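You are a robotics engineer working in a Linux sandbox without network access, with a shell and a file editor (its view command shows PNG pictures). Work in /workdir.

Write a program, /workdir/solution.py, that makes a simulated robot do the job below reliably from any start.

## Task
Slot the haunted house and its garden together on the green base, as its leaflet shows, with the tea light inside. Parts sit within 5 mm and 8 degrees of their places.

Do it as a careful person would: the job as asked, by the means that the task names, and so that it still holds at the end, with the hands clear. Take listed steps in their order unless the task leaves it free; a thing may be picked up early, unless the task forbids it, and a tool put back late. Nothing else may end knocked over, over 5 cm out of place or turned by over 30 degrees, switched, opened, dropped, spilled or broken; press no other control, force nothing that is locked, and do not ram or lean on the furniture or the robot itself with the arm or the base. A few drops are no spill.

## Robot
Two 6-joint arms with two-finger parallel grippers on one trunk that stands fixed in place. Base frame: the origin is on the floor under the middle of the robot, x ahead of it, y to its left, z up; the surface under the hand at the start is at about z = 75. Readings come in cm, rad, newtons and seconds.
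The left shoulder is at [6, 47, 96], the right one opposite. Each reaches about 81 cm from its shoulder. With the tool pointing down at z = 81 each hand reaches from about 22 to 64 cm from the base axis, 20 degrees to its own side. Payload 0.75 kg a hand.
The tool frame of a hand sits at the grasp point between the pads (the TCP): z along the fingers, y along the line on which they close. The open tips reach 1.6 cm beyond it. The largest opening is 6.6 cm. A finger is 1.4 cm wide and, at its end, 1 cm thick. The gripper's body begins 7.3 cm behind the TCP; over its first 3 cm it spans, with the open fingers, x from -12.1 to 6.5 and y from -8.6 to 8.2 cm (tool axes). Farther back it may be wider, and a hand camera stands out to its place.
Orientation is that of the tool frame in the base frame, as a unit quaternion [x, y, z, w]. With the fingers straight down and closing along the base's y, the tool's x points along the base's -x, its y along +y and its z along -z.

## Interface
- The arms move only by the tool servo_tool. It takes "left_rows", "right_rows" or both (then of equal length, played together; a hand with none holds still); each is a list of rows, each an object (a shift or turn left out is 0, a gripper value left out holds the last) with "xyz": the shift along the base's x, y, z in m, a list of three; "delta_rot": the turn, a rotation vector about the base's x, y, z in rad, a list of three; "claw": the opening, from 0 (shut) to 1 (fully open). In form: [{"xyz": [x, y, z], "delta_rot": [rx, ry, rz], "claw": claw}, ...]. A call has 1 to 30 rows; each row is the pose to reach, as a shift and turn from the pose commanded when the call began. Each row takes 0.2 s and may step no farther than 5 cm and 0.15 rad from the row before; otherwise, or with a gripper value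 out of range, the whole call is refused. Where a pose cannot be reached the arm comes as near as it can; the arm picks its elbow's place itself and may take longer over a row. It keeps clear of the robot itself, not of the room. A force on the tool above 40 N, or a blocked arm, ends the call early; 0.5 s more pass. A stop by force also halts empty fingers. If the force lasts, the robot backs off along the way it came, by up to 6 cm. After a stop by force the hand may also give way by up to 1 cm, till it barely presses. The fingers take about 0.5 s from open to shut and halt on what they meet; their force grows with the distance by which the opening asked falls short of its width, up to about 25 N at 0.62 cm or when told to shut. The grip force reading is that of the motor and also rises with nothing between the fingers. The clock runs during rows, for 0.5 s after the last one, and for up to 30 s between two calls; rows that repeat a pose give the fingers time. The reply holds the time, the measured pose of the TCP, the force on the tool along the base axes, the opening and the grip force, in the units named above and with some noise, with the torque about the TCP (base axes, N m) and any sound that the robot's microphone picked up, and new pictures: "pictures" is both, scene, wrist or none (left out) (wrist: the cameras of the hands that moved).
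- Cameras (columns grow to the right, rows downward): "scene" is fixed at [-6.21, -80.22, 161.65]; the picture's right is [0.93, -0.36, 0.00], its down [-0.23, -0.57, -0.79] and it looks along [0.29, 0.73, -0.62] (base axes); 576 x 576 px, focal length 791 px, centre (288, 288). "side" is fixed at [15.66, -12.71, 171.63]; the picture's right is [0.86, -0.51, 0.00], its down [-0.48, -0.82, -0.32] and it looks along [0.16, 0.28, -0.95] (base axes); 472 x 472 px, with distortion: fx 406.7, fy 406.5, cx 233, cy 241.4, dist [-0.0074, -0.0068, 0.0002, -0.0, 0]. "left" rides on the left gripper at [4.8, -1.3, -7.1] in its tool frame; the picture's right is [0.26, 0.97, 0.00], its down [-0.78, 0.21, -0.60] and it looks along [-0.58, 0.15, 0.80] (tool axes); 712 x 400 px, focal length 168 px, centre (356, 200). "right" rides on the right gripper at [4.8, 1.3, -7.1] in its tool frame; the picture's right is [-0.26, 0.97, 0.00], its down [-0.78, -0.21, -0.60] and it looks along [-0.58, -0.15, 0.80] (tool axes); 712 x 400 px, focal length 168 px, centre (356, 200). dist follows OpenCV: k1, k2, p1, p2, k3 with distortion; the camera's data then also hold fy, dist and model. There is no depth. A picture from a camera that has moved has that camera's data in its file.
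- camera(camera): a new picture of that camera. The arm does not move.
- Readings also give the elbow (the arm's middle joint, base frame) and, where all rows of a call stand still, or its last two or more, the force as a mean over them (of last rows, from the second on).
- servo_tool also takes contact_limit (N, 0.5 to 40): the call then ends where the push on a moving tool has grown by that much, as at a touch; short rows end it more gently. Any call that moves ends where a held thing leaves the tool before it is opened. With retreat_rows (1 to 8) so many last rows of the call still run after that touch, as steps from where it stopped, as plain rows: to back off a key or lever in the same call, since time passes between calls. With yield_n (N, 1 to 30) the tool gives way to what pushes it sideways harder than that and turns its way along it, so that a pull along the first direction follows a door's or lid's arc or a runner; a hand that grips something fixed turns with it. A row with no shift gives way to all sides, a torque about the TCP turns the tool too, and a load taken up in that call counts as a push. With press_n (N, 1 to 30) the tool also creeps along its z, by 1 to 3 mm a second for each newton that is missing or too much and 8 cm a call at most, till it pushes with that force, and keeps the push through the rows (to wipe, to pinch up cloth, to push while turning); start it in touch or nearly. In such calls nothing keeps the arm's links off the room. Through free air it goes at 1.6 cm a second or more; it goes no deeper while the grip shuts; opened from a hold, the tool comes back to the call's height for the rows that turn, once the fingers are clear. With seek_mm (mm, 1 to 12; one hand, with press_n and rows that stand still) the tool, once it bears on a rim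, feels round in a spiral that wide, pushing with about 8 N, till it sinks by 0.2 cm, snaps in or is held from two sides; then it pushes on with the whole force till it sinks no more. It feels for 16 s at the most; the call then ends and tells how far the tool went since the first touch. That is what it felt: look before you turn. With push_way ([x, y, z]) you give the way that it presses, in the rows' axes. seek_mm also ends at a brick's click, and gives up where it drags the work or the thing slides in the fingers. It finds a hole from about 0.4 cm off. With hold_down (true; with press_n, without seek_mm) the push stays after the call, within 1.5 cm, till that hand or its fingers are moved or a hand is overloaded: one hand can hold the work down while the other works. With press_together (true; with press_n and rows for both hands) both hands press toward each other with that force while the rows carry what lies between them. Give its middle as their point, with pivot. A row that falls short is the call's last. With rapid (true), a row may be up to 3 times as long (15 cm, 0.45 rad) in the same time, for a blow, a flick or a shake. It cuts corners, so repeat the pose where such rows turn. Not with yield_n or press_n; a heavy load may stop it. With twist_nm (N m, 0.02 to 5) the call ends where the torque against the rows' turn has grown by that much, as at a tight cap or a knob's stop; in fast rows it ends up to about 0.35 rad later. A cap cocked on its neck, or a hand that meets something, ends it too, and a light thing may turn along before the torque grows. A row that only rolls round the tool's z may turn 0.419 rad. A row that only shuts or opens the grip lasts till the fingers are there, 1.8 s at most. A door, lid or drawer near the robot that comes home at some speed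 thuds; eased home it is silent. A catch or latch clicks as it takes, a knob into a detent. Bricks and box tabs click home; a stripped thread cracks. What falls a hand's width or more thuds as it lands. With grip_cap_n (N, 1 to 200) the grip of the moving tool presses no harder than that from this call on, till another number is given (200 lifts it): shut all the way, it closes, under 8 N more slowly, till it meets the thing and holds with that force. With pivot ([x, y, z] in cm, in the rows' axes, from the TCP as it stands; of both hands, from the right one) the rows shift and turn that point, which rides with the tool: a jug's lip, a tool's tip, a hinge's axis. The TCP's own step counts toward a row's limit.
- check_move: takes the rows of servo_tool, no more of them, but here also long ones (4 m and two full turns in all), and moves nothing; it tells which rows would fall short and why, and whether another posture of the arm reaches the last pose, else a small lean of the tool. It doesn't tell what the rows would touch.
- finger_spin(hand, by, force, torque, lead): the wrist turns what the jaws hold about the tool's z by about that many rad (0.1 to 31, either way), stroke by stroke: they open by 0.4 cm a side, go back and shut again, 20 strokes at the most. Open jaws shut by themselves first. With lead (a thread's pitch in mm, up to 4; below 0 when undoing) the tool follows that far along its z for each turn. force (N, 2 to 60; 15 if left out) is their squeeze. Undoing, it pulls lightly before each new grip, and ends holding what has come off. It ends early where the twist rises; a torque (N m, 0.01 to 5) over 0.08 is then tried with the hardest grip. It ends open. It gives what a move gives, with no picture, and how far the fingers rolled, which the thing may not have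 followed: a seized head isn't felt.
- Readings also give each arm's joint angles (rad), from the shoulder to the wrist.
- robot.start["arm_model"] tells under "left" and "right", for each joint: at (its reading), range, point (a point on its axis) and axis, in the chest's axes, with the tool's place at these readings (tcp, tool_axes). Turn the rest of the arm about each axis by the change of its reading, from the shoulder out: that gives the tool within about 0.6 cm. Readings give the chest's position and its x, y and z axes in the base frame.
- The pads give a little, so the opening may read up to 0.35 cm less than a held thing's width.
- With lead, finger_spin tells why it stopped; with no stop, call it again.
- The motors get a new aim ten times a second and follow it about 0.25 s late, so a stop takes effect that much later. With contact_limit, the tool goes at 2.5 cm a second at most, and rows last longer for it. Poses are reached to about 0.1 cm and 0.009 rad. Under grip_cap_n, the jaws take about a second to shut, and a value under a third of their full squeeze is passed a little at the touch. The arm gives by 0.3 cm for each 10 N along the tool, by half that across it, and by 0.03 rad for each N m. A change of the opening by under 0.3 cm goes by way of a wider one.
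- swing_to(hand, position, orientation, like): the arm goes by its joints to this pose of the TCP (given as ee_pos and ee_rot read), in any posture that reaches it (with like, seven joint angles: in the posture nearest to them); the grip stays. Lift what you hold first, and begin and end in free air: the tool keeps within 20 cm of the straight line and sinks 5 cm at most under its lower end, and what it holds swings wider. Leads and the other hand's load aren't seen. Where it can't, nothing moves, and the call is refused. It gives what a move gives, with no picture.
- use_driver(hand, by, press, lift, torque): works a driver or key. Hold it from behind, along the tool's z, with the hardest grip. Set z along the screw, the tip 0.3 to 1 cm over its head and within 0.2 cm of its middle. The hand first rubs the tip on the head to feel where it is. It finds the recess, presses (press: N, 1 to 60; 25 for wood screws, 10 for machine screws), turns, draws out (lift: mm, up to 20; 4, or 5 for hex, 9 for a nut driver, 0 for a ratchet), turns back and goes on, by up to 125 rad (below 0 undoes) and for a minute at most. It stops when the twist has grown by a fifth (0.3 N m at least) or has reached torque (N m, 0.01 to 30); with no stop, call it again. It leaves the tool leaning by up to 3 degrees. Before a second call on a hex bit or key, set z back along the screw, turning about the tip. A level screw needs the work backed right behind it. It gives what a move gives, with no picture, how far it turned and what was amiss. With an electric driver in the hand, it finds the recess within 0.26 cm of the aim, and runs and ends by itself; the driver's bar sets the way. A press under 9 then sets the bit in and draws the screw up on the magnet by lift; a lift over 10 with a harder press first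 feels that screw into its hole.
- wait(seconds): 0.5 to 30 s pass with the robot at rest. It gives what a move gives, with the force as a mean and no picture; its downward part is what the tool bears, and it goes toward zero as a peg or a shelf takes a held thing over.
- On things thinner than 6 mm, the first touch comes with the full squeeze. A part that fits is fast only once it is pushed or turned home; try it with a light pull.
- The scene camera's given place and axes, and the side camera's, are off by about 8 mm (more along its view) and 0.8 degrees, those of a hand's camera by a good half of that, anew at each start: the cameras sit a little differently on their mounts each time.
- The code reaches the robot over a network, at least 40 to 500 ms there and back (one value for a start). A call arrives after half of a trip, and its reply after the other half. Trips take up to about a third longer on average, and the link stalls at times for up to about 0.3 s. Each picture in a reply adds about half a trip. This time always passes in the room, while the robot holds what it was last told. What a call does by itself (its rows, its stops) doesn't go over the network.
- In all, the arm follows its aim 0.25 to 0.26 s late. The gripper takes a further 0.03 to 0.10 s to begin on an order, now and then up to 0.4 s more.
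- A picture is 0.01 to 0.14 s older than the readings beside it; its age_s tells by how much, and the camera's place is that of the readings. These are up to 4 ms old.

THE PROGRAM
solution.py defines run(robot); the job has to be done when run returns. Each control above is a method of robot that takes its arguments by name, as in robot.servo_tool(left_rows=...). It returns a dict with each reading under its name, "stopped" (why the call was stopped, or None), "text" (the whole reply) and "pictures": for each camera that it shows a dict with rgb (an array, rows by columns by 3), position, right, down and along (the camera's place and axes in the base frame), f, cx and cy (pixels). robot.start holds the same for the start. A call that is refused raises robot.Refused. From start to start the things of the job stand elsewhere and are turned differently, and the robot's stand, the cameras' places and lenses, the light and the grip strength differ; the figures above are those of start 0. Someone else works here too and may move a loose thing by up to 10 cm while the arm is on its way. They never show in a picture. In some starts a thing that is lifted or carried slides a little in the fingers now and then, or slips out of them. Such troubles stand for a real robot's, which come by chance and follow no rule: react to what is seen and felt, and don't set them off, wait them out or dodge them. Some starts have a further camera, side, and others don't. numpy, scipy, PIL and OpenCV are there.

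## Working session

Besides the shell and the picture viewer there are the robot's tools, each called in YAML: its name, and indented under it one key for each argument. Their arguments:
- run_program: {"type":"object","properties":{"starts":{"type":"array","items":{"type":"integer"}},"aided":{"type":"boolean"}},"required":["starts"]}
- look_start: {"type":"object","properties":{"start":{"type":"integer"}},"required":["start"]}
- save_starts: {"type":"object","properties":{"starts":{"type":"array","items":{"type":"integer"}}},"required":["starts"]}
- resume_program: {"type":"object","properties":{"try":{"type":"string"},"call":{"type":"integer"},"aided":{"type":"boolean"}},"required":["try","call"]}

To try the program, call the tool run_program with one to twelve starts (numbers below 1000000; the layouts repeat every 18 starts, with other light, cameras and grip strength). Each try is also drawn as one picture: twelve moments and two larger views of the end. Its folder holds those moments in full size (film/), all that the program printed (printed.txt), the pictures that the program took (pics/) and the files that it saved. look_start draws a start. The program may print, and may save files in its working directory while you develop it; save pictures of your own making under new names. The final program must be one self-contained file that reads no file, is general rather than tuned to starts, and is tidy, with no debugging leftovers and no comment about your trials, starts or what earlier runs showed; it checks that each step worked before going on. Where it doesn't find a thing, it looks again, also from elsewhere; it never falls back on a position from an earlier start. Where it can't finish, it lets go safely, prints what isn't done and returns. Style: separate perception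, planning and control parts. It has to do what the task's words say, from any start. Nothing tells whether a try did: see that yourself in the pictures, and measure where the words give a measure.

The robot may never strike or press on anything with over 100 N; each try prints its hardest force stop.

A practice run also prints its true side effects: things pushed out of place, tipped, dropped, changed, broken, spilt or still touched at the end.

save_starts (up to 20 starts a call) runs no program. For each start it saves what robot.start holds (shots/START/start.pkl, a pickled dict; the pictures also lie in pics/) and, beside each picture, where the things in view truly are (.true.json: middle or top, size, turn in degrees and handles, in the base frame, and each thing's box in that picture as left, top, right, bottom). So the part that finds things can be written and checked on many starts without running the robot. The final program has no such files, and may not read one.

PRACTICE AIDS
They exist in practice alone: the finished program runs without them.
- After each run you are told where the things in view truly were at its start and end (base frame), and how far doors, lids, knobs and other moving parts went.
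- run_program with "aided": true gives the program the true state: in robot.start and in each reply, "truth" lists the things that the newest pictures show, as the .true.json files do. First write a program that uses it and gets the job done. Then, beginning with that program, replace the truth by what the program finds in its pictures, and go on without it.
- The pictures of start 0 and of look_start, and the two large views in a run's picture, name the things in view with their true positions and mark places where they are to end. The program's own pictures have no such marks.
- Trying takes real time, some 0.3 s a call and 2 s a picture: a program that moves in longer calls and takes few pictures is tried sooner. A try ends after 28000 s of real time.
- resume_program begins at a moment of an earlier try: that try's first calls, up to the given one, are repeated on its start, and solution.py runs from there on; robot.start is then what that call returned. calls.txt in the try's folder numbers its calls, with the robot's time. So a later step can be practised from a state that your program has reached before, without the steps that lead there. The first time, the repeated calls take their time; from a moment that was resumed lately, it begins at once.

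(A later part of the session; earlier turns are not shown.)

```bash
cd /workdir && ls runs/052_start120 && ls runs/052_start120/pics | wc -l && ls runs/052_start120/pics | tr '\n' ' ' | head -c 2500; echo; ls runs/052_start126/pics | grep png | tr '\n' ' ' | head -c 2500; cat runs/052_start120/pics/$(ls runs/052_start120/pics | grep json | head -1); cat runs/052_start120/printed.txt | head -5
```

```text
calls.txt
film
film.png
pics
printed.txt
solution.py
542
000_left.json 000_left.png 000_right.json 000_right.png 000_scene.json 000_scene.png 000_side.json 000_side.png 003_right.json 003_right.png 006_right.json 006_right.png 008_right.json 008_right.png 012_left.json 012_left.png 014_left.json 014_left.png 017_left.json 017_left.png 020_left.json 020_left.png 020_right.json 020_right.png 024_left.json 024_left.png 024_right.json 024_right.png 027_left.json 027_left.png 029_left.json 029_left.png 033_right.json 033_right.png 036_right.json 036_right.png 039_right.json 039_right.png 042_right.json 042_right.png 045_left.json 045_left.png 049_left.json 049_left.png 053_right.json 053_right.png 055_right.json 055_right.png 059_right.json 059_right.png 061_right.json 061_right.png 064_left.json 064_left.png 067_left.json 067_left.png 076_left.json 076_left.png 083_left.json 083_left.png 083_right.json 083_right.png 086_left.json 086_left.png 096_left.json 096_left.png 096_right.json 096_right.png 1000_right.json 1000_right.png 1002_left.json 1002_left.png 1004_right.json 1004_right.png 1006_right.json 1006_right.png 1008_right.json 1008_right.png 100_left.json 100_left.png 100_right.json 100_right.png 1011_left.json 1011_left.png 1030_right.json 1030_right.png 1033_right.json 1033_right.png 1036_left.json 1036_left.png 103_left.json 103_left.png 1058_right.json 1058_right.png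 1060_right.json 1060_right.png 1062_left.json 1062_left.png 1084_right.json 1084_right.png 1086_right.json 1086_right.png 1090_left.json 1090_left.png 1111_right.json 1111_right.png 1113_right.json 1113_right.png 1116_left.json 1116_left.png 112_left.json 112_left.png 1137_right.json 1137_right.png 1139_right.json 1139_right.png 1141_left.json 1141_left.png 1159_right.json 1159_right.png 1162_right.json 1162_right.png 1166_left.json 1166_left.png 116_left.json 116_left.png 116_right.json 116_right.png 1187_right.json 1187_right.png 1190_right.json 1190_right.png 1193_left.json 1193_left.png 1217_right.json 1217_right.png 1219_right.json 1219_right.png 121_left.json 121_left.png 1221_left.json 1221_left.png 1239_right.json 1239_right.png 1242_right.json 1242_right.png 1246_left.json 1246_left.png 1270_right.json 1270_right.png 1272_right.json 1272_right.png 1275_left.json 1275_left.png 1295_right.json 1295_right.png 1297_right.json 1297_right.png 1299_left.json 1299_left.png 132_left.json 132_left.png 132_right.json 132_right.png 136_left.json 136_left.png 136_right.json 136_right.png 139_left.json 139_left.png 149_left.json 149_left.png 152_le
000_left.png 000_right.png 000_scene.png 000_side.png 003_right.png 006_right.png 008_right.png 012_left.png 014_left.png 016_left.png 020_left.png 020_right.png 024_left.png 024_right.png 027_left.png 031_left.png 034_right.png 037_right.png 041_left.png 045_left.png 052_left.png 056_left.png 056_right.png 058_left.png 065_left.png 065_right.png 074_left.png 074_right.png 078_left.png 078_right.png 081_left.png 095_left.png 1001_left.png 1001_right.png 1003_left.png 1006_right.png 1010_left.png 1013_right.png 1015_right.png 1017_right.png 1019_right.png 101_left.png 101_right.png 1043_right.png 1045_right.png 1048_right.png 1066_right.png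 1068_right.png 1070_right.png 1089_right.png 108_left.png 1091_right.png 1094_right.png 1112_right.png 1114_right.png 1117_right.png 1139_right.png 1141_right.png 1143_right.png 115_left.png 115_right.png 1162_right.png 1164_right.png 1166_right.png 1184_right.png 1186_right.png 1189_right.png 1207_right.png 1209_right.png 1212_right.png 1231_right.png 1233_right.png 1235_right.png 1255_right.png 1257_right.png 1260_right.png 127_left.png 127_right.png 1280_right.png 1282_right.png 1285_right.png 131_left.png 131_right.png 134_left.png 143_left.png 147_left.png 147_right.png 151_left.png 159_left.png 159_right.png 163_left.png 163_right.png 165_left.png 176_left.png 181_left.png 181_right.png 184_left.png 191_left.png 191_right.png 207_left.png 207_right.png 211_left.png 211_right.png 214_left.png 223_left.png 226_left.png 226_right.png 230_left.png 241_left.png 241_right.png 256_left.png 256_right.png 260_left.png 260_right.png 264_left.png 267_left.png 274_left.png 277_left.png 277_right.png 284_left.png 294_left.png 294_right.png 298_left.png 298_right.png 301_right.png 322_right.png 324_right.png 329_right.png 350_right.png 352_right.png 354_right.png 373_right.png 375_right.png 379_right.png 398_right.png 401_right.png 403_right.png 423_right.png 425_right.png 429_right.png 448_right.png 450_right.png 452_right.png 474_right.png 477_right.png 480_right.png 499_right.png 501_right.png 503_right.png 523_right.png 525_right.png 529_right.png 548_right.png 550_right.png 553_right.png 573_right.png 575_right.png 578_right.png 598_left.png 611_left.png 617_left.png 617_right.png 619_left.png 625_left.png 625_right.png 629_left.png 629_right.png 631_right.png 644_right.png 650_left.png 650_right.png 653_right.png 659_left.png 659_right.png 663_left.png 663_right.png 667_left.png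 677_left.png 681_left.png 681_right.png 685_{"position": [33.14, 43.18, 114.56], "right": [-0.2569, 0.9664, 0.0085], "down": [0.7868, 0.204, 0.5825], "along": [0.5612, 0.1563, -0.8128], "f": 168.5, "cx": 356.0, "cy": 200.0, "age_s": 0.048}forked tree: it sticks
forked tree: it sticks
forked tree: it sticks
forked tree: it sticks
forked tree: it sticks
```

View /workdir/runs/052_start128/film.png

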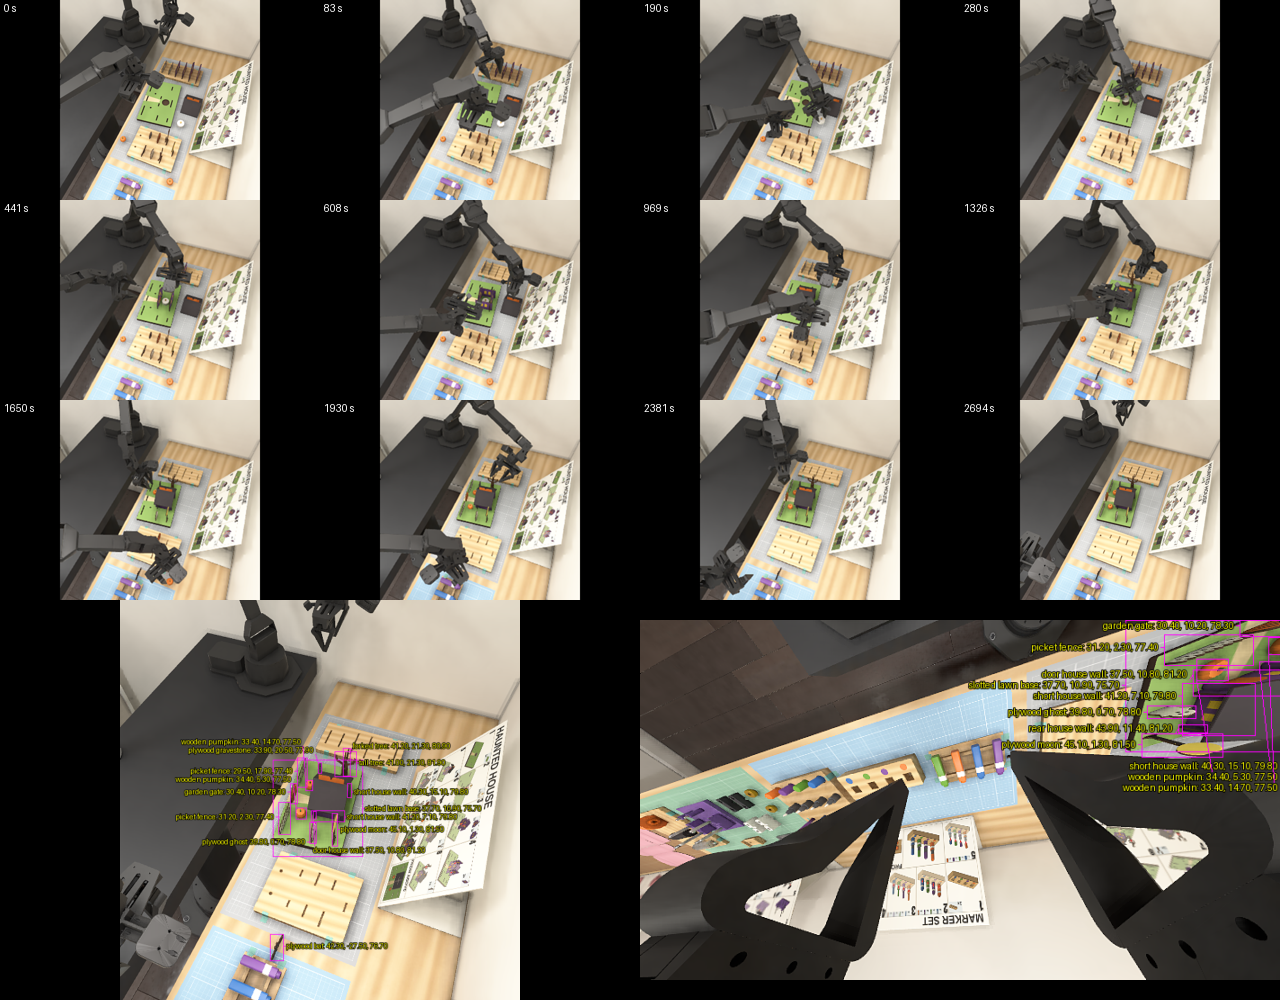

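```bash
cd /workdir && grep -l "it sticks" runs/*/printed.txt | while read f; do echo $f $(grep "it sticks" $f | sort | uniq -c | tr '\n' ' ') $(tail -1 $f); done; cat dev/devblock.py | head -120; cat dev/xlib.py; cat dev/x36.py
```

```text
runs/026_start75/printed.txt 1 moon: it sticks Not done: moon, first pumpkin, second pumpkin, gate, first fence, second fence
runs/026_start77/printed.txt 2 forked tree: it sticks Not done: forked tree, tall tree, gravestone, ghost, moon, first pumpkin, second pumpkin, gate, first fence, second fence
runs/039_start91/printed.txt 8 moon: it sticks Not done: moon
runs/047_start75/printed.txt 2 tall tree: it sticks tall tree: it sticks
runs/052_start120/printed.txt 24 forked tree: it sticks Not done: forked tree, tall tree
runs/052_start126/printed.txt 24 bat: it sticks Not done: bat


# ---- development hooks ----
import os, pickle, time, json, traceback
np.set_printoptions(precision=2, suppress=True, linewidth=200)
_CFG = json.load(open('/workdir/dev/cfg.json'))
_S = dict(n=0, t=0, log=[], looks=[], truth=None, cpu=0)
_print = print
def _trace(*a):
    with open('trace.txt', 'a') as o: _print(*a, file=o)
def print(*a, **k): _trace(*a); _print(*a, **k)
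def say(*a): _trace(f"[{_S['n']} {_S['t']:.0f}s]", *a)
class _Robot:
    def __init__(s, robot): s.r = robot; s.start = robot.start; s.Refused = robot.Refused
    def __getattr__(s, name):
        def call(**k):
            rep = getattr(s.r, name)(**k); _S['n'] += 1; _S['t'] = rep.get('time_s', _S['t'])
            if rep.get('truth'): _S['truth'] = rep['truth']
            _S['log'].append(dict(n=_S['n'], name=name, args=k, **{a: b for a, b in rep.items() if a != 'pictures'}))
            if rep.get('stopped'): say('   STOP', str(rep['stopped'])[:110])
            t = rep.get('text', '')
            for line in t.split('\n'):
                if 'sound' in line.lower() or 'short' in line.lower() or 'heard' in line.lower(): say('   TEXT', line[:200])
            return rep
        return call
def _snap(w):
    return {k: copy.copy(v) for k, v in w.__dict__.items() if k != 'chains'}
_track0 = track
def track(world, view, name):
    r = _track0(world, view, name)
    view.__dict__.setdefault('seen', {})[name] = (round(float(r.amount)), round(float(r.share), 2))
    return r
_best0 = track_best
def track_best(world, views, name, *a):
    r = _best0(world, views, name, *a)
    for v, s in zip(views, r): v.__dict__.setdefault('seen', {})[name] = (round(float(s.amount)), round(float(s.share), 2))
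    return r
_pictures0 = Arms.pictures
def _pictures(self, sides):
    views = _pictures0(self, sides)
    _S['looks'].append(dict(n=_S['n'], before=_snap(self.world), views=[(v.side, cv2.imencode('.png', self.reply['pictures'][v.side]['rgb'])[1]) for v in views], truth=self.reply.get('truth')))
    return views
Arms.pictures = _pictures
def _rel(T): return f"{T[:3,3]} {np.degrees(to_twist(T)[3:])}"
def _logged(f, held):
    def g(self, *a, **k):
        _S['depth'] = _S.get('depth', 0) + 1
        try: r = f(self, *a, **k)
        finally: _S['depth'] -= 1
        if _S['depth'] or not _S['looks']: return r
        w = self.world; L = _S['looks'][-1]; focus = a[0] if held else k.get('focus')
        L.update(after=_snap(w), focus=focus, seen=[dict(v.seen) for v in self.views])
        with open('looks.pkl', 'ab') as o: pickle.dump(L, o)
        _S['looks'].clear()
        msg = ' | '.join(f"{v.side[0]}: base {v.seen.get('base')}" + (f" F {v.seen.get(focus)}" if focus else '') for v in self.views)
        if focus and focus in w.local:
            msg += f"  in base {_rel(w.within(focus, 'base'))}"
            if w.parent[focus] in SIDES: msg += f" tip {pinch_frame(w, focus)[:3,3]} lean {angle_between(w.local[focus][:3,2], -UP):.0f} {r}"
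        bad = [(v.side[0], n, s) for v in self.views for n, s in v.seen.items() if s[0] > 35 and s[1] < 0.35 and n != focus]
        say('   look', msg, bad or '')
        return r
    return g
Job.look = _logged(Job.look, False); Job.look_at_load = _logged(Job.look_at_load, True)
_find0 = find
def find(world, views, name, *a, **k):
    t = time.process_time(); r = _find0(world, views, name, *a, **k)
    say('   find', name, len(views), r, f"{world.parent[name]} {_rel(world.frame(name))} tilt {angle_between(world.frame(name)[:3,2], UP):.0f}" if r else '', f"{time.process_time() - t:.1f}s")
    return r
def _wrap(cls, name, show=lambda *a, **k: '', after=None):
    f = getattr(cls, name, None)
    if f is None: return
    def g(self, *a, **k):
        if show: say(name, show(self, *a, **k))
        r = f(self, *a, **k)
        if after: say(' ', name, '->', after(self, r, *a, **k))
        return r
    setattr(cls, name, g)
exec(open('/workdir/dev/hooks.py').read())
def run(robot):
    R = _Robot(robot)
    if _CFG.get('state'):
        R.start = dict(robot.start); R.start['pictures'] = {a: dict(f=168, cx=356, cy=200, rgb=np.zeros((400, 712, 3))) for a in SIDES}
        R.start.setdefault('arm_model', pickle.load(open('/workdir/dev/model.pkl', 'rb')))
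    job = Job(R); steps = list(STEPS); t0 = time.process_time()
    fit0 = job.fit
    def fit(name, *a, **k):
        if _CFG.get('only') and name not in _CFG['only']: return job.in_place(name)
        if _CFG.get('state') and job.in_place(name) and not k.get('unsure'): return True
        pickle.dump(dict(world=_snap(job.world), aim=job.arms.aim, play=job.arms.play, extra={k: v for k, v in job.__dict__.items() if k not in ('world', 'arms', 'views', 'sightings', 'fit', 'survey', 'pair_pumpkins', 'jammed')}), open(f"state_{_S['n']}.pkl", 'wb'))
        say('=====', name, k or ''); return fit0(name, *a, **k)
    job.fit = fit
    if _CFG.get('state'):
        st = pickle.load(open(_CFG['state'], 'rb')); job.world.__dict__.update(st['world']); job.world.read(robot.start)
        job.arms.aim, job.arms.play = st['aim'], st['play']; job.__dict__.update(st['extra']); job.survey = job.pair_pumpkins = lambda: None; globals()['hemmed_in'] = lambda *a: False
        _S['n'] = int(_CFG['state'].split('_')[-1][:-4])
    try: exec(open(_CFG['exp']).read(), globals() | dict(job=job, world=job.world, arms=job.arms, G=globals())) if _CFG.get('exp') else job.run()
    except Exception: print('\n'.join(l[:160] for l in traceback.format_exc().split('\n') if '^^' not in l))
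    finally:
        pickle.dump(_S['log'], open('log.pkl', 'wb')); say('cpu', time.process_time() - t0)
        pickle.dump(_snap(job.world), open('end.pkl', 'wb'))
class Halt(Exception): pass
def reach(name, y=None, z=None):
    if z is not None:
        SHAPES[name].pinches = (Hold(y, z),); grips.cache_clear()
    tr = plan_transfer(world, name)
    last = {}
    g0, s0 = arms.grip, arms.settle
    def g(side, gap):
        if gap == 0: raise Halt
        return g0(side, gap)
    def s(side, tool, *a, **k): last['T'] = tool; return s0(side, tool, *a, **k)
    arms.grip, arms.settle = g, s
    try: job.take(name, tr)
    except Halt: pass
    finally: del arms.grip, arms.settle
    say('XX at', name, tr.side, f"cost {tr.cost:.1f}", y, z, 'tool y', last['T'][:3, 1], 'z', last['T'][:3, 2])
    return tr.side, last['T']
def known(name): return np.array([[*t['centre'], t['yaw'], t.get('tilt', 0)] for t in _S['truth'] if name in t['name']][0])
def truth(name, side):
    arms._call(pictures='scene', **{side + '_rows': [{'xyz': [0, 0, 0]}]})
    return known(name)
def force(side): return np.array(arms.reply[side + '_wrist_force'])
def rows(side, *gaps): return {side + '_rows': [{'xyz': [0, 0, 0], 'claw': g / 6.6} for g in gaps]}
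def trial(name, side, T, t0, mode='full', bias=0.0, scale=1.0, biasr=0.0):
    off = rng.standard_normal(6) * spread((0.1, 0.1, 0.05), (1, 0.7, 1.0)) * scale + [0, bias, 0, np.radians(biasr), 0, 0]
    aim = T @ pose(*TIP) @ from_twist(off) @ pose(*-TIP)
    arms.line(side, aim, 0.5)
    m = arms.miss(side, T, AT_TIPS); a = world.frame(side)
    if mode == 'full': arms.grip(side, 0)
    else:
        arms._call(grip_cap_n=mode, **rows(side, 0, 0)); g1 = arms.reply[side + '_gripper_force']
    d = to_twist(inverse(a) @ world.frame(side)); gp = world.gaps[side]; g = arms.reply[side + '_gripper_force']
    arms.relax(side); b = world.frame(side)
    arms.line(side, moved(b, 0.7 * UP), 0.4, pressing=True); pull = arms.push(side); rise = world.frame(side)[2, 3] - b[2, 3]
    t1 = truth(name, side) - t0 if pull < -5.3 or rise < 0.15 else None
    stuck = t1 is not None and t1[2] < 0.15 and (abs(t1[3]) > 1.5 or abs(t1[0]) > 0.25)
    say(f"XX {name[:4]} {mode} dy {-m[1]:.2f} r {-np.degrees(m[3]):.1f} y {-np.degrees(m[5]):.1f} mv {d[1]:.2f} {gp} {g} pull {pull} rise {rise:.2f} {'STUCK' if stuck else ''} {'' if t1 is None else t1}")
    arms.line(side, moved(b, -0.6 * UP), 0.4, pressing=True); arms.relax(side)
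    arms._call(grip_cap_n=200, **rows(side, 1.9, 1.9))
    if stuck:
        t2 = truth(name, side) - t0; say('XX    after', t2)
        return abs(t2[3]) > 1.5 or abs(t2[0]) > 0.25
    return gp < 0.1
def series(name, n, y=None, z=None, **k):
    side, T = reach(name, y, z); t0 = T0.setdefault(name, truth(name, side))
    bad = any(trial(name, side, T, t0, **k) for _ in range(n))
    say('XX end', bad, truth(name, side) - t0)
    job.withdraw(side)
    return bad
T0 = {}
q = open('/workdir/dev/queue.txt').read().split(); open('/workdir/dev/queue.txt', 'w').write(' '.join(q[1:]))
rng = np.random.default_rng(len(q) + int(time.time()))
exec(open('/workdir/dev/xlib.py').read())
def out(line): say(line); _print(line, file=open('/workdir/dev/results.txt', 'a'))
at = [None]
def cycle(name, y, z, mode, n, bias=0.08, br=-0.8):
    if at[0] != (name, y, z):
        if at[0]: job.withdraw(at[1])
        at[:] = (name, y, z), *reach(name, y, z)
    _, side, T = at; t0 = T0.setdefault(name, truth(name, side)); mvs = []; gs = []
    for k in range(n):
        arms.line(side, T @ pose(*TIP) @ from_twist(rng.standard_normal(6) * spread((0.1, 0.05, 0.05), (0.5, 0.5, 0.7)) + [0, bias, 0, np.radians(br), 0, 0]) @ pose(*-TIP))
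        a = world.frame(side)
        if mode == 'full': arms._call(**rows(side, 0, 0))
        elif mode[0] == 's':
            arms._call(**rows(side, float(mode[1:]), float(mode[1:]))); gs.append((world.gaps[side], arms.reply[side + '_gripper_force']))
            arms.relax(side); arms._call(**rows(side, 0, 0))
        else: arms._call(grip_cap_n=float(mode), **rows(side, 0, 0)); gs.append(arms.reply[side + '_gripper_force'])
        mvs.append(to_twist(inverse(a) @ world.frame(side))[1])
        last = k % 2 == 1 or k == n - 1
        arms._call(grip_cap_n=200, **rows(side, 1.9, 1.9), **(dict(pictures='scene') if last else {}))
        t = known(name) - t0
        bad = last and (abs(t[3]) > 1.5 or abs(t[0]) > 0.25 or abs(t[2]) > 0.3)
        if bad: break
    out(f"XX {name[:4]} z {z} {mode}: {k + 1} grips, {'STUCK' if bad else 'fine'} {t} bias {bias} {br} mv {np.array(mvs[-6:])} mean {np.mean(mvs):.2f}")
    return bad
for item in q[0].split(';'):
    name, y, z, mode, n, *more = item.split(',')
    if cycle({'m': 'moon', 'f': 'forked tree'}[name], float(y), float(z), mode, int(n), *map(float, more)): break
job.withdraw(at[1])
```

```bash
cd /workdir && for f in dev/x30.py dev/x31.py dev/x32.py dev/x33.py dev/x34.py dev/x35.py; do echo "## $f"; cat $f | cut -c1-260; done; cat dev/results.txt | cut -c1-170 | tail -30; ls runs | tr '\n' ' ' | tail -c 900
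```

```text
## dev/x30.py
job.survey()
class Halt(Exception): pass
def reach(name, want=None):
    tr = plan_transfer(world, name)
    last = {}
    g0, s0 = arms.grip, arms.settle
    def g(side, gap):
        if gap == 0: raise Halt
        return g0(side, gap)
    def s(side, tool, *a, **k): last['T'] = tool; return s0(side, tool, *a, **k)
    arms.grip, arms.settle = g, s
    try: job.take(name, tr)
    except Halt: pass
    finally: del arms.grip, arms.settle
    return tr.side, last['T']
def truth(name):
    arms._call(pictures='wrist', right_rows=[{'xyz': [0, 0, 0]}])
    return [np.round(t.get('centre', t.get('middle')), 2).tolist() for t in _S['truth'] if name.split()[0] in t['name']]
def trial(name, side, T, dy, roll, mode):
    aim = T @ pose(*TIP) @ pose(y=dy, roll=roll) @ pose(*-TIP)
    arms.settle(side, aim, AT_TIPS, GRASP_TOLERANCE * [1, .6, 1, .5, 1, 1])
    m = arms.miss(side, T, AT_TIPS); a = world.frame(side)
    if mode == 'full': arms.grip(side, 0)
    elif mode == 'soft': arms.grip(side, 0.08)
    else: arms._call(grip_cap_n=6, **{side + '_rows': [{'xyz': [0, 0, 0], 'claw': 0}] * 2})
    d = to_twist(inverse(a) @ world.frame(side)); f = arms.reply[side + '_gripper_force']; gp = world.gaps[side]; F = arms.reply[side + '_wrist_force']
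    arms.relax(side); b = world.frame(side)
    arms.line(side, moved(b, 0.8 * UP), 0.4, pressing=True); pull = arms.push(side); rise = world.frame(side)[2, 3] - b[2, 3]
    arms.line(side, moved(b, -0.15 * UP), 0.4, pressing=True); arms.relax(side)
    arms._call(grip_cap_n=200, **{side + '_rows': [{'xyz': [0, 0, 0], 'claw': 1.9 / 6.6}] * 2})
    say(f'XX {name} {mode} dy {-m[1]:.2f} roll {-np.degrees(m[3]):.1f} moved {d[1]:.2f} {np.degrees(d[3]):.1f} grip {f} gap {gp} F {F} pull {pull} rise {rise:.2f}')
    return pull < -7.5
for name in ('moon', 'forked tree'):
    side, T = reach(name); say('XX at', name, side, truth(name)); stuck = False
    grid = [(0, 0), (.15, 0), (-.15, 0), (0, 2), (0, -2), (.3, 0), (-.3, 0), (.2, 2), (-.2, -2), (.2, -2), (-.2, 2), (.45, 0), (-.45, 0)]
    for mode, gr in (('soft', grid), ('cap', grid[3:9]), ('full', grid)):
        for dy, roll in gr:
            if stuck: break
            stuck = trial(name, side, T, dy, roll, mode)
    say('XX end', stuck, truth(name))
    job.withdraw(side)
## dev/x31.py
job.survey()
class Halt(Exception): pass
def reach(name):
    tr = plan_transfer(world, name)
    last = {}
    g0, s0 = arms.grip, arms.settle
    def g(side, gap):
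        if gap == 0: raise Halt
        return g0(side, gap)
    def s(side, tool, *a, **k): last['T'] = tool; return s0(side, tool, *a, **k)
    arms.grip, arms.settle = g, s
    try: job.take(name, tr)
    except Halt: pass
    finally: del arms.grip, arms.settle
    return tr.side, last['T']
def truth(name, side):
    arms._call(pictures='scene', **{side + '_rows': [{'xyz': [0, 0, 0]}]})
    return np.array([[*t['centre'], t['yaw'], t.get('tilt', 0)] for t in _S['truth'] if name.split()[0] in t['name']][0])
rng = np.random.default_rng(1)
def trial(name, side, T, mode, t0):
    aim = T @ pose(*TIP) @ from_twist(rng.standard_normal(6) * spread((0.1, 0.07, 0.05), (0.5, 0.5, 0.5))) @ pose(*-TIP)
    arms.line(side, moved(aim, 0.7 * UP)); arms.line(side, aim, 0.5)
    arms.settle(side, aim, AT_TIPS, GRASP_TOLERANCE)
    m = arms.miss(side, T, AT_TIPS); a = world.frame(side)
    if mode == 'full': arms.grip(side, 0)
    else: arms._call(grip_cap_n=mode, **{side + '_rows': [{'xyz': [0, 0, 0], 'claw': 0}] * 2})
    d = to_twist(inverse(a) @ world.frame(side)); f = arms.reply[side + '_gripper_force']; gp = world.gaps[side]
    arms.relax(side); b = world.frame(side); f2 = arms.reply[side + '_gripper_force']
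    arms.line(side, moved(b, 0.6 * UP), 0.4, pressing=True); pull = arms.push(side); rise = world.frame(side)[2, 3] - b[2, 3]; f3 = arms.reply[side + '_gripper_force']
    stuck = pull < -5.3
    t1 = truth(name, side) - t0 if stuck else ''
    arms.line(side, moved(b, -0.3 * UP), 0.4, pressing=True); arms.relax(side)
    arms._call(grip_cap_n=200, **{side + '_rows': [{'xyz': [0, 0, 0], 'claw': 1.9 / 6.6}] * 2})
    t2 = truth(name, side) - t0 if stuck else ''
    say(f"XX {name[:4]} {mode} dy {-m[1]:.2f} r {-np.degrees(m[3]):.1f} y {-np.degrees(m[5]):.1f} mv {d[1]:.2f} g {f} {f2} {f3} {gp} pull {pull} rise {rise:.2f} {'STUCK' if stuck else ''} {t1} {t2}")
    return stuck and abs(t2[0]) > 0.25 or gp < 0.1
for name in ('moon', 'forked tree'):
    side, T = reach(name); t0 = truth(name, side); say('XX at', name, side, t0); bad = 0
    for k in range(24):
        bad += trial(name, side, T, (10, 10, 'full')[k % 3] if k < 15 else 'full', t0)
        if bad > 2: break
    say('XX end', truth(name, side) - t0)
    job.withdraw(side)
## dev/x32.py
job.survey()
class Halt(Exception): pass
def reach(name):
    tr = plan_transfer(world, name)
    last = {}
    g0, s0 = arms.grip, arms.settle
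    def g(side, gap):
        if gap == 0: raise Halt
        return g0(side, gap)
    def s(side, tool, *a, **k): last['T'] = tool; return s0(side, tool, *a, **k)
    arms.grip, arms.settle = g, s
    try: job.take(name, tr)
    except Halt: pass
    finally: del arms.grip, arms.settle
    return tr.side, last['T']
def truth(name, side):
    arms._call(pictures='scene', **{side + '_rows': [{'xyz': [0, 0, 0]}]})
    return np.array([[*t['centre'], t['yaw'], t.get('tilt', 0)] for t in _S['truth'] if name.split()[0] in t['name']][0])
rng = np.random.default_rng(2)
def force(side): return np.array(arms.reply[side + '_wrist_force'])
def free_it(name, side, b, t0):
    P = world.frame(name)
    for kind, amount in (('pitch', 4), ('pitch', 8), ('pitch', 12), ('yaw', 12), ('pitch', 16), ('yaw', 25), ('pitch', 16)):
        for s in (1, -1, 0):
            turn = pose(roll=s * amount) if kind == 'pitch' else pose(yaw=s * amount)
            arms.line(side, moved(P @ turn @ inverse(P) @ b, 0.7 * UP), 0.4, pressing=True)
            t = truth(name, side) - t0
            say(f"XX    {kind} {s * amount} f {force(side)} rise {world.frame(side)[2, 3] - b[2, 3]:.2f} gap {world.gaps[side]} {t}")
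        if t[2] > 0.35 and arms.push(side) > -5.3: return True
        if world.gaps[side] < 0.1: return False
def trial(name, side, T, t0):
    aim = T @ pose(*TIP) @ from_twist(rng.standard_normal(6) * spread((0.1, 0.12, 0.05), (1, 0.7, 1.2))) @ pose(*-TIP)
    arms.line(side, aim, 0.5)
    m = arms.miss(side, T, AT_TIPS); a = world.frame(side)
    arms.grip(side, 0)
    d = to_twist(inverse(a) @ world.frame(side)); gp = world.gaps[side]
    arms.relax(side); b = world.frame(side)
    arms.line(side, moved(b, 0.6 * UP), 0.4, pressing=True); pull = arms.push(side); rise = world.frame(side)[2, 3] - b[2, 3]
    stuck = pull < -5.8
    t1 = truth(name, side) - t0 if stuck else np.zeros(5)
    stuck = stuck and t1[2] < 0.15
    say(f"XX {name[:4]} dx {-m[0]:.2f} dy {-m[1]:.2f} dz {-m[2]:.2f} r {-np.degrees(m[3]):.1f} y {-np.degrees(m[5]):.1f} mv {d[1]:.2f} {gp} pull {pull} rise {rise:.2f} {'STUCK ' + str(t1) if stuck else ''}")
    ok = free_it(name, side, b, t0) if stuck else True
    arms.line(side, moved(b, -0.5 * UP), 0.4, pressing=True); arms.relax(side)
    arms.grip(side, 1.9)
    if stuck or rng.random() < 0.12:
        t2 = truth(name, side) - t0; say('XX    after', ok, t2)
        if abs(t2[2]) > 0.25: return True
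    return not ok or gp < 0.1
for name in ('moon', 'forked tree'):
    side, T = reach(name); t0 = truth(name, side); say('XX at', name, side, t0, _rel(inverse(world.frame(name)) @ T @ AT_TIPS))
    for k in range(45):
        if trial(name, side, T, t0): break
    say('XX end', truth(name, side) - t0)
    job.withdraw(side)
## dev/x33.py
job.survey()
arms.pictures(SIDES)
pickle.dump(dict(world=_snap(job.world), aim=job.arms.aim, play=job.arms.play, extra={}), open(f"state_{_S['n']}.pkl", 'wb'))
say('XX cwd', os.getcwd())
## dev/x34.py
rng = np.random.default_rng(3)
exec(open('/workdir/dev/xlib.py').read())
series('moon', 35, 0, 3.5) or series('moon', 25, 0, 8.6, mode=4) or series('moon', 25, 0, 8.6)
## dev/x35.py
q = open('/workdir/dev/queue.txt').read().split(); open('/workdir/dev/queue.txt', 'w').write(' '.join(q[1:]))
cond = q[0]; rng = np.random.default_rng(len(q) + int(time.time()))
exec(open('/workdir/dev/xlib.py').read())
def fresh(name, y, z, mode, n):
    side, T = reach(name, y, z); t0 = truth(name, side); bad = False
    for k in range(n):
        if k: arms.line(side, T @ pose(*TIP) @ from_twist(rng.standard_normal(6) * spread((0.1, 0.07, 0.05), (0.5, 0.5, 0.5))) @ pose(*-TIP))
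        m = arms.miss(side, T, AT_TIPS); a = world.frame(side)
        if mode == 'full': arms._call(pictures='scene', **rows(side, 0, 0))
        else: arms._call(pictures='scene', grip_cap_n=float(mode), **rows(side, 0, 0))
        t1 = known(name) - t0; d = to_twist(inverse(a) @ world.frame(side)); g = arms.reply[side + '_gripper_force']
        arms.relax(side); b = world.frame(side)
        arms.line(side, moved(b, 0.6 * UP), 0.4, pressing=True); pull = arms.push(side); rise = world.frame(side)[2, 3] - b[2, 3]
        t2 = truth(name, side) - t0
        bad = t2[2] < 0.15 and (abs(t2[3]) > 1.5 or abs(t2[0]) > 0.25)
        line = f"XX {cond} {name[:4]} {k} dy {-m[1]:.2f} r {-np.degrees(m[3]):.1f} y {-np.degrees(m[5]):.1f} mv {d[1]:.2f} g {g} pull {pull} rise {rise:.2f} {t1} {t2} {'STUCK' if bad else ''}"
        say(line); _print(line, file=open('/workdir/dev/results.txt', 'a'))
        if bad: break
        arms.line(side, moved(b, -0.6 * UP), 0.4, pressing=True); arms.relax(side)
        arms._call(grip_cap_n=200, **rows(side, 1.9, 1.9))
    if bad: arms._call(grip_cap_n=200, **rows(side, 1.9, 1.9))
    job.withdraw(side)
z, mode = cond.split(',')
fresh('moon', 0, float(z), mode, 3)
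XX fork z 6.3 s0.38: 70 grips, fine [ 0.  -0.1  0.   0.   0. ] bias 0.0 1.0 mv [ 0.2   0.22  0.41  0.4   0.07 -0.06] mean 0.20
XX fork z 6.3 full: 2 grips, STUCK [-0.2 -0.1  0.  -2.   1. ] bias 0.0 1.0 mv [-0.09 -0.18] mean -0.13
XX fork z 5.2 full: 12 grips, STUCK [ 0.4 -0.1  0.   0.  -1. ] bias 0.0 1.0 mv [ 0.31  0.02  0.34 -0.12  0.21 -0.2 ] mean 0.15
XX fork z 3.4 full: 24 grips, fine [ 0.1 -0.1  0.   0.   0. ] bias 0.0 1.0 mv [ 0.07  0.12  0.2  -0.09  0.25  0.25] mean 0.10
XX fork z 3.4 full: 24 grips, fine [0.1 0.  0.  0.  0. ] bias 0.08 -0.8 mv [ 0.02 -0.15 -0.03 -0.18  0.02 -0.04] mean -0.08
XX moon z 2.6 full: 24 grips, fine [-0.2  0.   0.   0.   2. ] bias 0.0 1.0 mv [ 0.22  0.14  0.14  0.    0.03 -0.11] mean 0.09
XX moon z 2.6 full: 24 grips, fine [0.2 0.  0.  0.  2. ] bias 0.08 -0.8 mv [ 0.11 -0.4  -0.1  -0.01 -0.04 -0.05] mean -0.17
XX moon z 2.6 full: 16 grips, fine [-0.2 -0.1  0.   0.   2. ] bias -0.1 -1.0 mv [ 0.    0.2   0.    0.18  0.03 -0.08] mean 0.00
77 028_start75 028_start77 029_start75 029_start77 030_start75 030_start77 031_start75 032_start75 033_start75 034_start75 035_start75 036_start75 037_start77 038_start77 039_start85 039_start87 039_start88 039_start89 039_start90 039_start91 039_start92 039_start93 039_start94 039_start95 039_start96 039_start97 040_start77 041_start77 042_start77 043_start100 043_start101 043_start102 043_start103 043_start105 043_start106 043_start109 043_start113 043_start114 043_start95 043_start98 043_start99 044_start75 045_start75 046_start75 047_start75 048_start104 048_start107 048_start108 048_start110 048_start111 048_start112 048_start115 048_start121 048_start124 048_start127 048_start131 048_start132 049_start75 050_start75 051_start75 052_start116 052_start117 052_start118 052_start119 052_start120 052_start122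 052_start123 052_start125 052_start126 052_start128 052_start129 052_start130 
```

```bash
cd /workdir && cat > dev/w1.py <<'E'
import sys,cv2,glob,numpy as np,json
d,ns=sys.argv[1],sys.argv[2].split(',')
ims=[]
for n in ns:
    f=f"runs/{d}/pics/{int(n[:-1]):03d}_{'left' if n[-1]=='l' else 'right'}.png"
    im=cv2.imread(f)[100:330,220:500];im=cv2.resize(im,None,fx=2,fy=2,interpolation=cv2.INTER_CUBIC);cv2.putText(im,n,(5,20),0,.7,(0,0,255),2);ims.append(im)
while len(ims)%3: ims.append(0*ims[0])
cv2.imwrite('dev/a.png',np.vstack([np.hstack(ims[i:i+3]) for i in range(0,len(ims),3)]))
E
ls runs/052_start120/pics | grep png | sort -n | tr '\n' ' ' | sed 's/\.png//g; s/_left/l/g; s/_right/r/g'; echo; python3 dev/w1.py 052_start126 298r,301r,322r,324r,329r,354r; sed -n 295,330p runs/052_start126/calls.txt | tr '\n' ' '
```

```text
000l 000r 000_scene 000_side 003r 006r 008r 012l 014l 017l 020l 020r 024l 024r 027l 029l 033r 036r 039r 042r 045l 049l 053r 055r 059r 061r 064l 067l 076l 083l 083r 086l 096l 096r 100l 100r 103l 112l 116l 116r 121l 132l 132r 136l 136r 139l 149l 152l 152r 154l 160l 160r 165l 165r 167l 177l 182l 182r 188l 196l 196r 209l 209r 213l 213r 215l 229l 232l 232r 238l 244l 244r 256l 256r 272l 272r 276l 276r 280l 283l 290l 293l 293r 298l 310l 310r 314l 314r 317l 317r 320l 320r 325l 325r 328r 339r 344l 344r 348r 358l 358r 361l 361r 365l 365r 369l 392r 394r 397l 418r 421r 426l 445r 447r 450l 471r 475r 479l 500r 502r 505l 528r 530r 532r 550r 553r 557l 577r 580r 582l 601r 604r 609l 630r 632r 635r 657r 659r 662r 684l 693l 697l 697r 700l 705l 705r 709l 709r 712r 722r 726l 726r 732r 743l 743r 747l 747r 750r 763r 766l 766r 772r 775l 775r 786l 786r 790l 790r 793r 795r 798r 801r 808r 811l 811r 813r 816l 816r 820l 820r 822r 824r 829l 832l 838l 843l 843r 850l 855l 855r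 859l 859r 861r 863r 869l 873l 878l 881l 881r 885l 891l 891r 895l 895r 897r 908r 912l 912r 916r 926l 926r 930l 930r 933l 943l 948l 948r 952l 962l 962r 966l 966r 968l 978l 982l 982r 985l 991l 991r 995l 995r 997l 1000r 1002l 1004r 1006r 1008r 1011l 1030r 1033r 1036l 1058r 1060r 1062l 1084r 1086r 1090l 1111r 1113r 1116l 1137r 1139r 1141l 1159r 1162r 1166l 1187r 1190r 1193l 1217r 1219r 1221l 1239r 1242r 1246l 1270r 1272r 1275l 1295r 1297r 1299l 
295 584.6 s servo_tool 296 587.6 s servo_tool 297 589.2 s servo_tool 298 590.0 s servo_tool 299 590.8 s servo_tool 300 592.0 s servo_tool 301 592.9 s servo_tool 302 593.9 s servo_tool 303 594.7 s servo_tool 304 596.1 s servo_tool 305 596.9 s servo_tool 306 598.2 s servo_tool 307 599.2 s servo_tool 308 600.4 s servo_tool 309 601.4 s servo_tool 310 603.0 s servo_tool 311 603.8 s servo_tool 312 605.0 s servo_tool 313 606.9 s servo_tool 314 609.5 s servo_tool 315 610.2 s servo_tool 316 614.4 s servo_tool 317 615.2 s servo_tool 318 629.7 s servo_tool 319 630.5 s servo_tool 320 633.4 s servo_tool 321 635.1 s servo_tool 322 636.3 s servo_tool 323 637.1 s servo_tool 324 638.3 s servo_tool 325 639.1 s servo_tool 326 640.6 s servo_tool 327 641.6 s servo_tool 328 642.8 s servo_tool 329 643.8 s servo_tool 330 645.0 s servo_tool 
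```

View /workdir/dev/a.png

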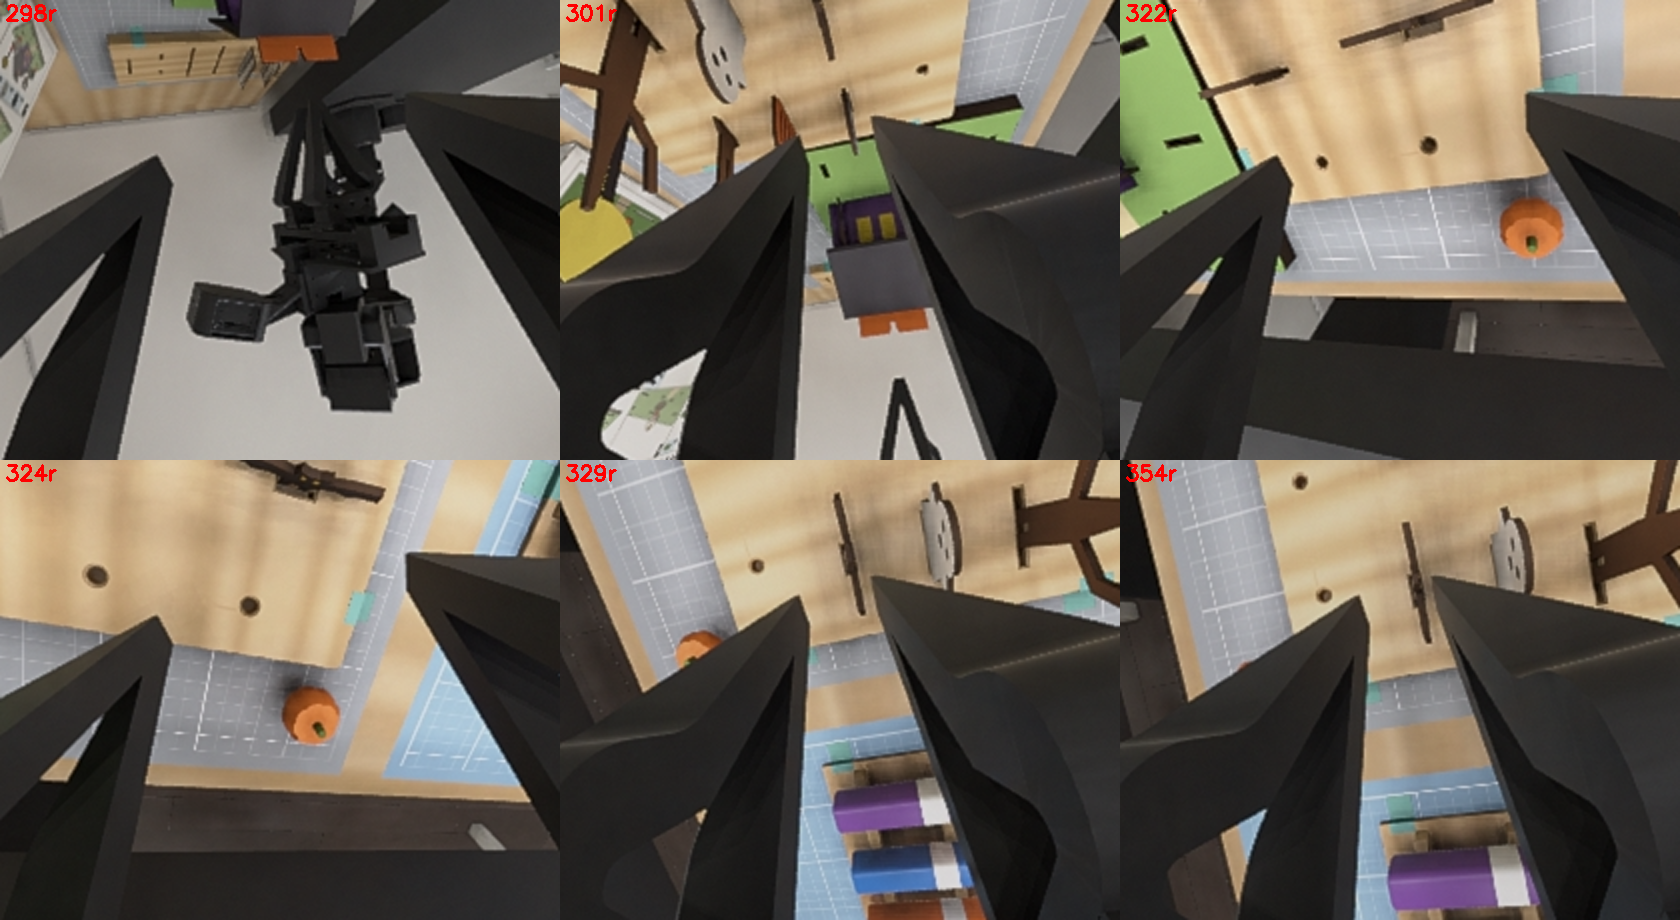

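```bash
cd /workdir && for d in runs/027* runs/028* runs/029* runs/030* runs/031* runs/032* runs/040* runs/041* runs/042*; do echo "## $d $(grep -o "'exp': '[^']*'" $d/solution.py) $(grep -c XX $d/trace.txt)"; grep -A14 -m2 "STUCK" $d/trace.txt | grep XX | cut -c1-170 | head -26; done; cat dev/results.txt | wc -l; cat dev/results40.txt | cut -c1-150 | tail -20
```

```text
## runs/027_start75 'exp': '/workdir/dev/x30.py' 37
## runs/027_start77 'exp': '/workdir/dev/x30.py' 41
## runs/028_start75 'exp': '/workdir/dev/x31.py' 43
[189 336s] XX moon full dy -0.05 r 0.2 y -1.1 mv -0.01 g 33.0 33.2 33.5 0.22 pull -7.8 rise 0.28 STUCK [ 0.  -0.1  0.3  1.   0. ] [ 0.1 -0.1  0.   0.   1. ]
[197 345s] XX moon full dy -0.09 r 0.6 y 0.4 mv -0.03 g 32.5 33.3 33.1 0.22 pull -2.7 rise 0.49   
[206 354s] XX moon full dy 0.15 r 0.2 y -0.7 mv -0.03 g 32.8 33.0 33.3 0.23 pull -5.2 rise 0.36   
[240 390s] XX moon full dy 0.05 r -0.2 y 0.5 mv -0.09 g 33.0 32.9 32.4 0.24 pull -14.1 rise 0.07 STUCK [-0.2 -0.1  0.  -3.   1. ] [-0.1 -0.1  0.  -3.   2. ]
[250 400s] XX moon full dy -0.02 r -0.4 y -0.8 mv -0.04 g 32.7 32.8 33.3 0.27 pull -8.9 rise -0.02 STUCK [-0.2 -0.2  0.  -2.   2. ] [-0.1 -0.2  0.  -3.   2. ]
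[260 411s] XX moon full dy -0.15 r 1.1 y -0.2 mv 0.19 g 33.3 33.1 32.8 0.28 pull -11.4 rise 0.02 STUCK [-0.2 -0.3  0.  -3.   1. ] [-0.1 -0.2  0.  -3.   2. ]
[261 412s] XX end [-0.1 -0.2  0.  -3.   2. ]
## runs/028_start77 'exp': '/workdir/dev/x31.py' 52
[75 243s] XX moon 10 dy 0.12 r -0.9 y 0.4 mv -0.09 g 12.0 11.6 11.0 0.31 pull -6.8 rise -0.07 STUCK [-0.1 -0.1  0.  -2.   2. ] [-0.1 -0.2  0.  -3.   2. ]
[83 252s] XX moon 10 dy -0.01 r 0.5 y 0.5 mv 0.07 g 11.1 10.7 11.2 0.33 pull -5.2 rise 0.06   
[97 265s] XX moon full dy -0.01 r 0.3 y 0.2 mv 0.02 g 33.0 33.1 32.8 0.26 pull -10.5 rise 0.03 STUCK [-0.2 -0.2  0.  -3.   1. ] [-0.1 -0.2  0.  -3.   2. ]
[105 276s] XX moon 10 dy -0.07 r 0.1 y 0.3 mv 0.15 g 11.5 11.4 10.7 0.31 pull -5.2 rise 0.12   
[115 287s] XX moon 10 dy -0.17 r 0.0 y -0.2 mv 0.17 g 11.1 11.2 8.8 0.33 pull -6.2 rise 0.10 STUCK [-0.2 -0.2  0.  -3.   1. ] [-0.1 -0.2  0.  -3.   2. ]
[125 297s] XX moon full dy -0.04 r 1.0 y 0.3 mv 0.13 g 32.8 33.2 33.1 0.27 pull -7.7 rise 0.02 STUCK [-0.2 -0.2  0.  -3.   1. ] [-0.1 -0.2  0.  -3.   2. ]
## runs/029_start75 'exp': '/workdir/dev/x32.py' 39
[47 157s] XX moon dx 0.05 dy 0.04 dz 0.08 r -2.6 y 1.4 mv -0.18 0.23 pull -15.2 rise 0.06 STUCK [-0.1 -0.1  0.  -2.   2. ]
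[49 160s] XX    pitch 4 f [10.1 10.6 -7.3] rise 0.05 gap 0.31 [-0.2 -0.2  0.  -3.   1. ]
[51 162s] XX    pitch -4 f [-11.3  -9.8  -2.4] rise 0.12 gap 0.25 [ 0.  -0.1  0.  -3.   3. ]
[53 164s] XX    pitch 0 f [ 7.   7.5 -4.5] rise 0.13 gap 0.21 [-0.1 -0.2  0.  -3.   3. ]
[55 166s] XX    pitch 8 f [ 9.3 11.  -7.9] rise 0.30 gap 0.32 [-0.2 -0.4  0.1 -3.   2. ]
[57 170s] XX    pitch -8 f [-17.2 -16.9   4.9] rise 0.33 gap 0.27 [-0.1  0.1  0.1 -1.   3. ]
[59 172s] XX    pitch 0 f [ 7.5  7.  -3.8] rise 0.30 gap 0.28 [-0.1  0.   0.1 -2.   3. ]
[61 175s] XX    pitch 12 f [  8.2  11.8 -10.8] rise 0.43 gap 0.32 [-0.2 -0.5  0.1 -3.   3. ]
## runs/029_start77 'exp': '/workdir/dev/x32.py' 77
[83 240s] XX moon dx 0.05 dy 0.14 dz -0.04 r -0.5 y -1.1 mv -0.08 0.25 pull -11.9 rise 0.08 STUCK [-0.1 -0.1  0.  -2.   2. ]
[85 242s] XX    pitch 4 f [10.3  6.2 -6.2] rise -0.03 gap 0.3 [-0.2 -0.2  0.  -3.   1. ]
[87 244s] XX    pitch -4 f [-6.2 -3.7  0.8] rise 0.14 gap 0.24 [-0.1 -0.1  0.  -3.   3. ]
[89 246s] XX    pitch 0 f [ 9.   4.7 -4.3] rise 0.10 gap 0.25 [-0.1 -0.2  0.  -3.   2. ]
[91 248s] XX    pitch 8 f [10.8  8.3 -7.2] rise 0.10 gap 0.27 [-0.2 -0.3  0.  -3.   2. ]
[93 251s] XX    pitch -8 f [-17.7  -9.5   0.8] rise 0.29 gap 0.27 [ 0.  0.  0. -3.  3.]
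[95 254s] XX    pitch 0 f [ 0.6  1.4 -0.8] rise 0.19 gap 0.26 [-0.3 -0.1  0.  -1.   1. ]
[97 256s] XX    pitch 12 f [13.4 10.8 -7.1] rise 0.23 gap 0.29 [-0.2 -0.4  0.1 -1.   3. ]
## runs/030_start75 'exp': '/workdir/dev/x33.py' 1
## runs/030_start77 'exp': '/workdir/dev/x33.py' 1
## runs/031_start75 'exp': '/workdir/dev/x34.py' 85
## runs/032_start75 'exp': '/workdir/dev/x35.py' 3
[55 158s] XX 8.6,full moon 1 dy 0.08 r -1.2 y 0.5 mv -0.14 g 32.7 pull -15.7 rise 0.03 [-0.1 -0.1  0.  -2.   2. ] [-0.2 -0.2  0.  -3.   1. ] STUCK
## runs/040_start77 'exp': '/workdir/dev/x36.py' 2
[106 259s] XX fork z 5.2 full: 12 grips, STUCK [ 0.4 -0.1  0.   0.  -1. ] bias 0.0 1.0 mv [ 0.31  0.02  0.34 -0.12  0.21 -0.2 ] mean 0.15
## runs/041_start77 'exp': '/workdir/dev/x36.py' 3
## runs/042_start77 'exp': '/workdir/dev/x36.py' 4
8
XX look [-7.42 -8.74 -1.1 ] [0.3  0.3  0.19] [ 31.2  17.1  75.7 -91.    0. ] [ 23.6   8.6  80.9 -91.    0. ]
XX 29 dy -0.00 r 2.8 y 0.4 mv -0.05 gap 0.2 pull -2.3 rise 1.21 T [-0.04, -0.04, -0.05] 
XX 30 dy 0.07 r 1.4 y -0.2 mv 0.13 gap 0.0 pull -2.5 rise 0.89 T [-0.05, -0.08, 0.04] 
XX 31 dy -0.03 r -1.5 y 1.5 mv 0.19 gap 0.0 pull -2.5 rise 0.94 T [-0.03, -0.1, 0.05] 
XX 32 dy 0.21 r 1.6 y -0.9 mv -0.14 gap 0.0 pull -3.1 rise 0.95 T [-0.08, -0.06, 0.03] 
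XX 33 dy 0.17 r -1.4 y -2.0 mv 0.11 gap 0.0 pull -2.2 rise 0.97 T [-0.09, -0.02, 0.04] 
XX look [-7.23 -8.68 -1.14] [-1.34 -3.78 -0.36] [ 30.9  17.2  75.7 -92.    0. ] [ 23.3  14.5  78.5 -81.   75. ]
XX 34 dy 0.22 r -2.2 y 0.4 mv -0.06 gap 0.0 pull -3.4 rise 0.70 T [-0.05, -0.05, 0.06] 
XX 35 dy -0.05 r -1.3 y 1.6 mv 0.03 gap 0.0 pull -2.5 rise 0.64 T [-0.09, -0.06, 0.0] 
XX 36 dy -0.14 r 1.3 y -0.7 mv -0.13 gap 0.0 pull -2.4 rise 0.86 T [0.03, 0.0, 0.06] 
XX 37 dy 0.01 r 1.2 y -1.3 mv -0.01 gap 0.0 pull -3.2 rise 1.05 T [-0.09, -0.07, 0.06] 
XX 38 dy -0.20 r 0.2 y 1.0 mv 0.03 gap 0.0 pull -3.3 rise 1.06 T [-0.08, -0.05, 0.05] 
XX look [-7.23 -8.68 -1.14] [-1.34 -3.79 -0.36] [ 30.9  17.2  75.7 -92.    0. ] [ 23.3  14.5  78.5 -81.   75. ]
XX 39 dy 0.04 r -4.1 y 2.0 mv -0.03 gap 0.0 pull -2.2 rise 0.83 T [-0.05, -0.02, 0.05] 
XX 40 dy -0.28 r 2.9 y -1.5 mv -0.03 gap 0.0 pull -2.3 rise 1.04 T [-0.05, -0.02, 0.03] 
XX 41 dy -0.23 r -0.5 y 0.5 mv 0.15 gap 0.01 pull -3.5 rise 0.87 T [-0.05, -0.06, 0.03] 
XX 42 dy -0.08 r 1.2 y 1.4 mv 0.03 gap 0.0 pull -2.6 rise 1.08 T [-0.05, -0.02, 0.02] 
XX 43 dy -0.03 r 1.6 y 0.9 mv 0.01 gap 0.0 pull -3.4 rise 0.97 T [-0.06, -0.02, 0.02] 
XX look [-7.23 -8.68 -1.15] [-1.35 -3.8  -0.36] [ 30.9  17.2  75.7 -92.    0. ] [ 23.3  14.5  78.5 -81.   75. ]
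XX 44 dy 0.07 r 1.4 y -0.5 mv 0.01 gap 0.0 pull -2.4 rise 0.83 T [-0.03, -0.03, 0.06] 
```

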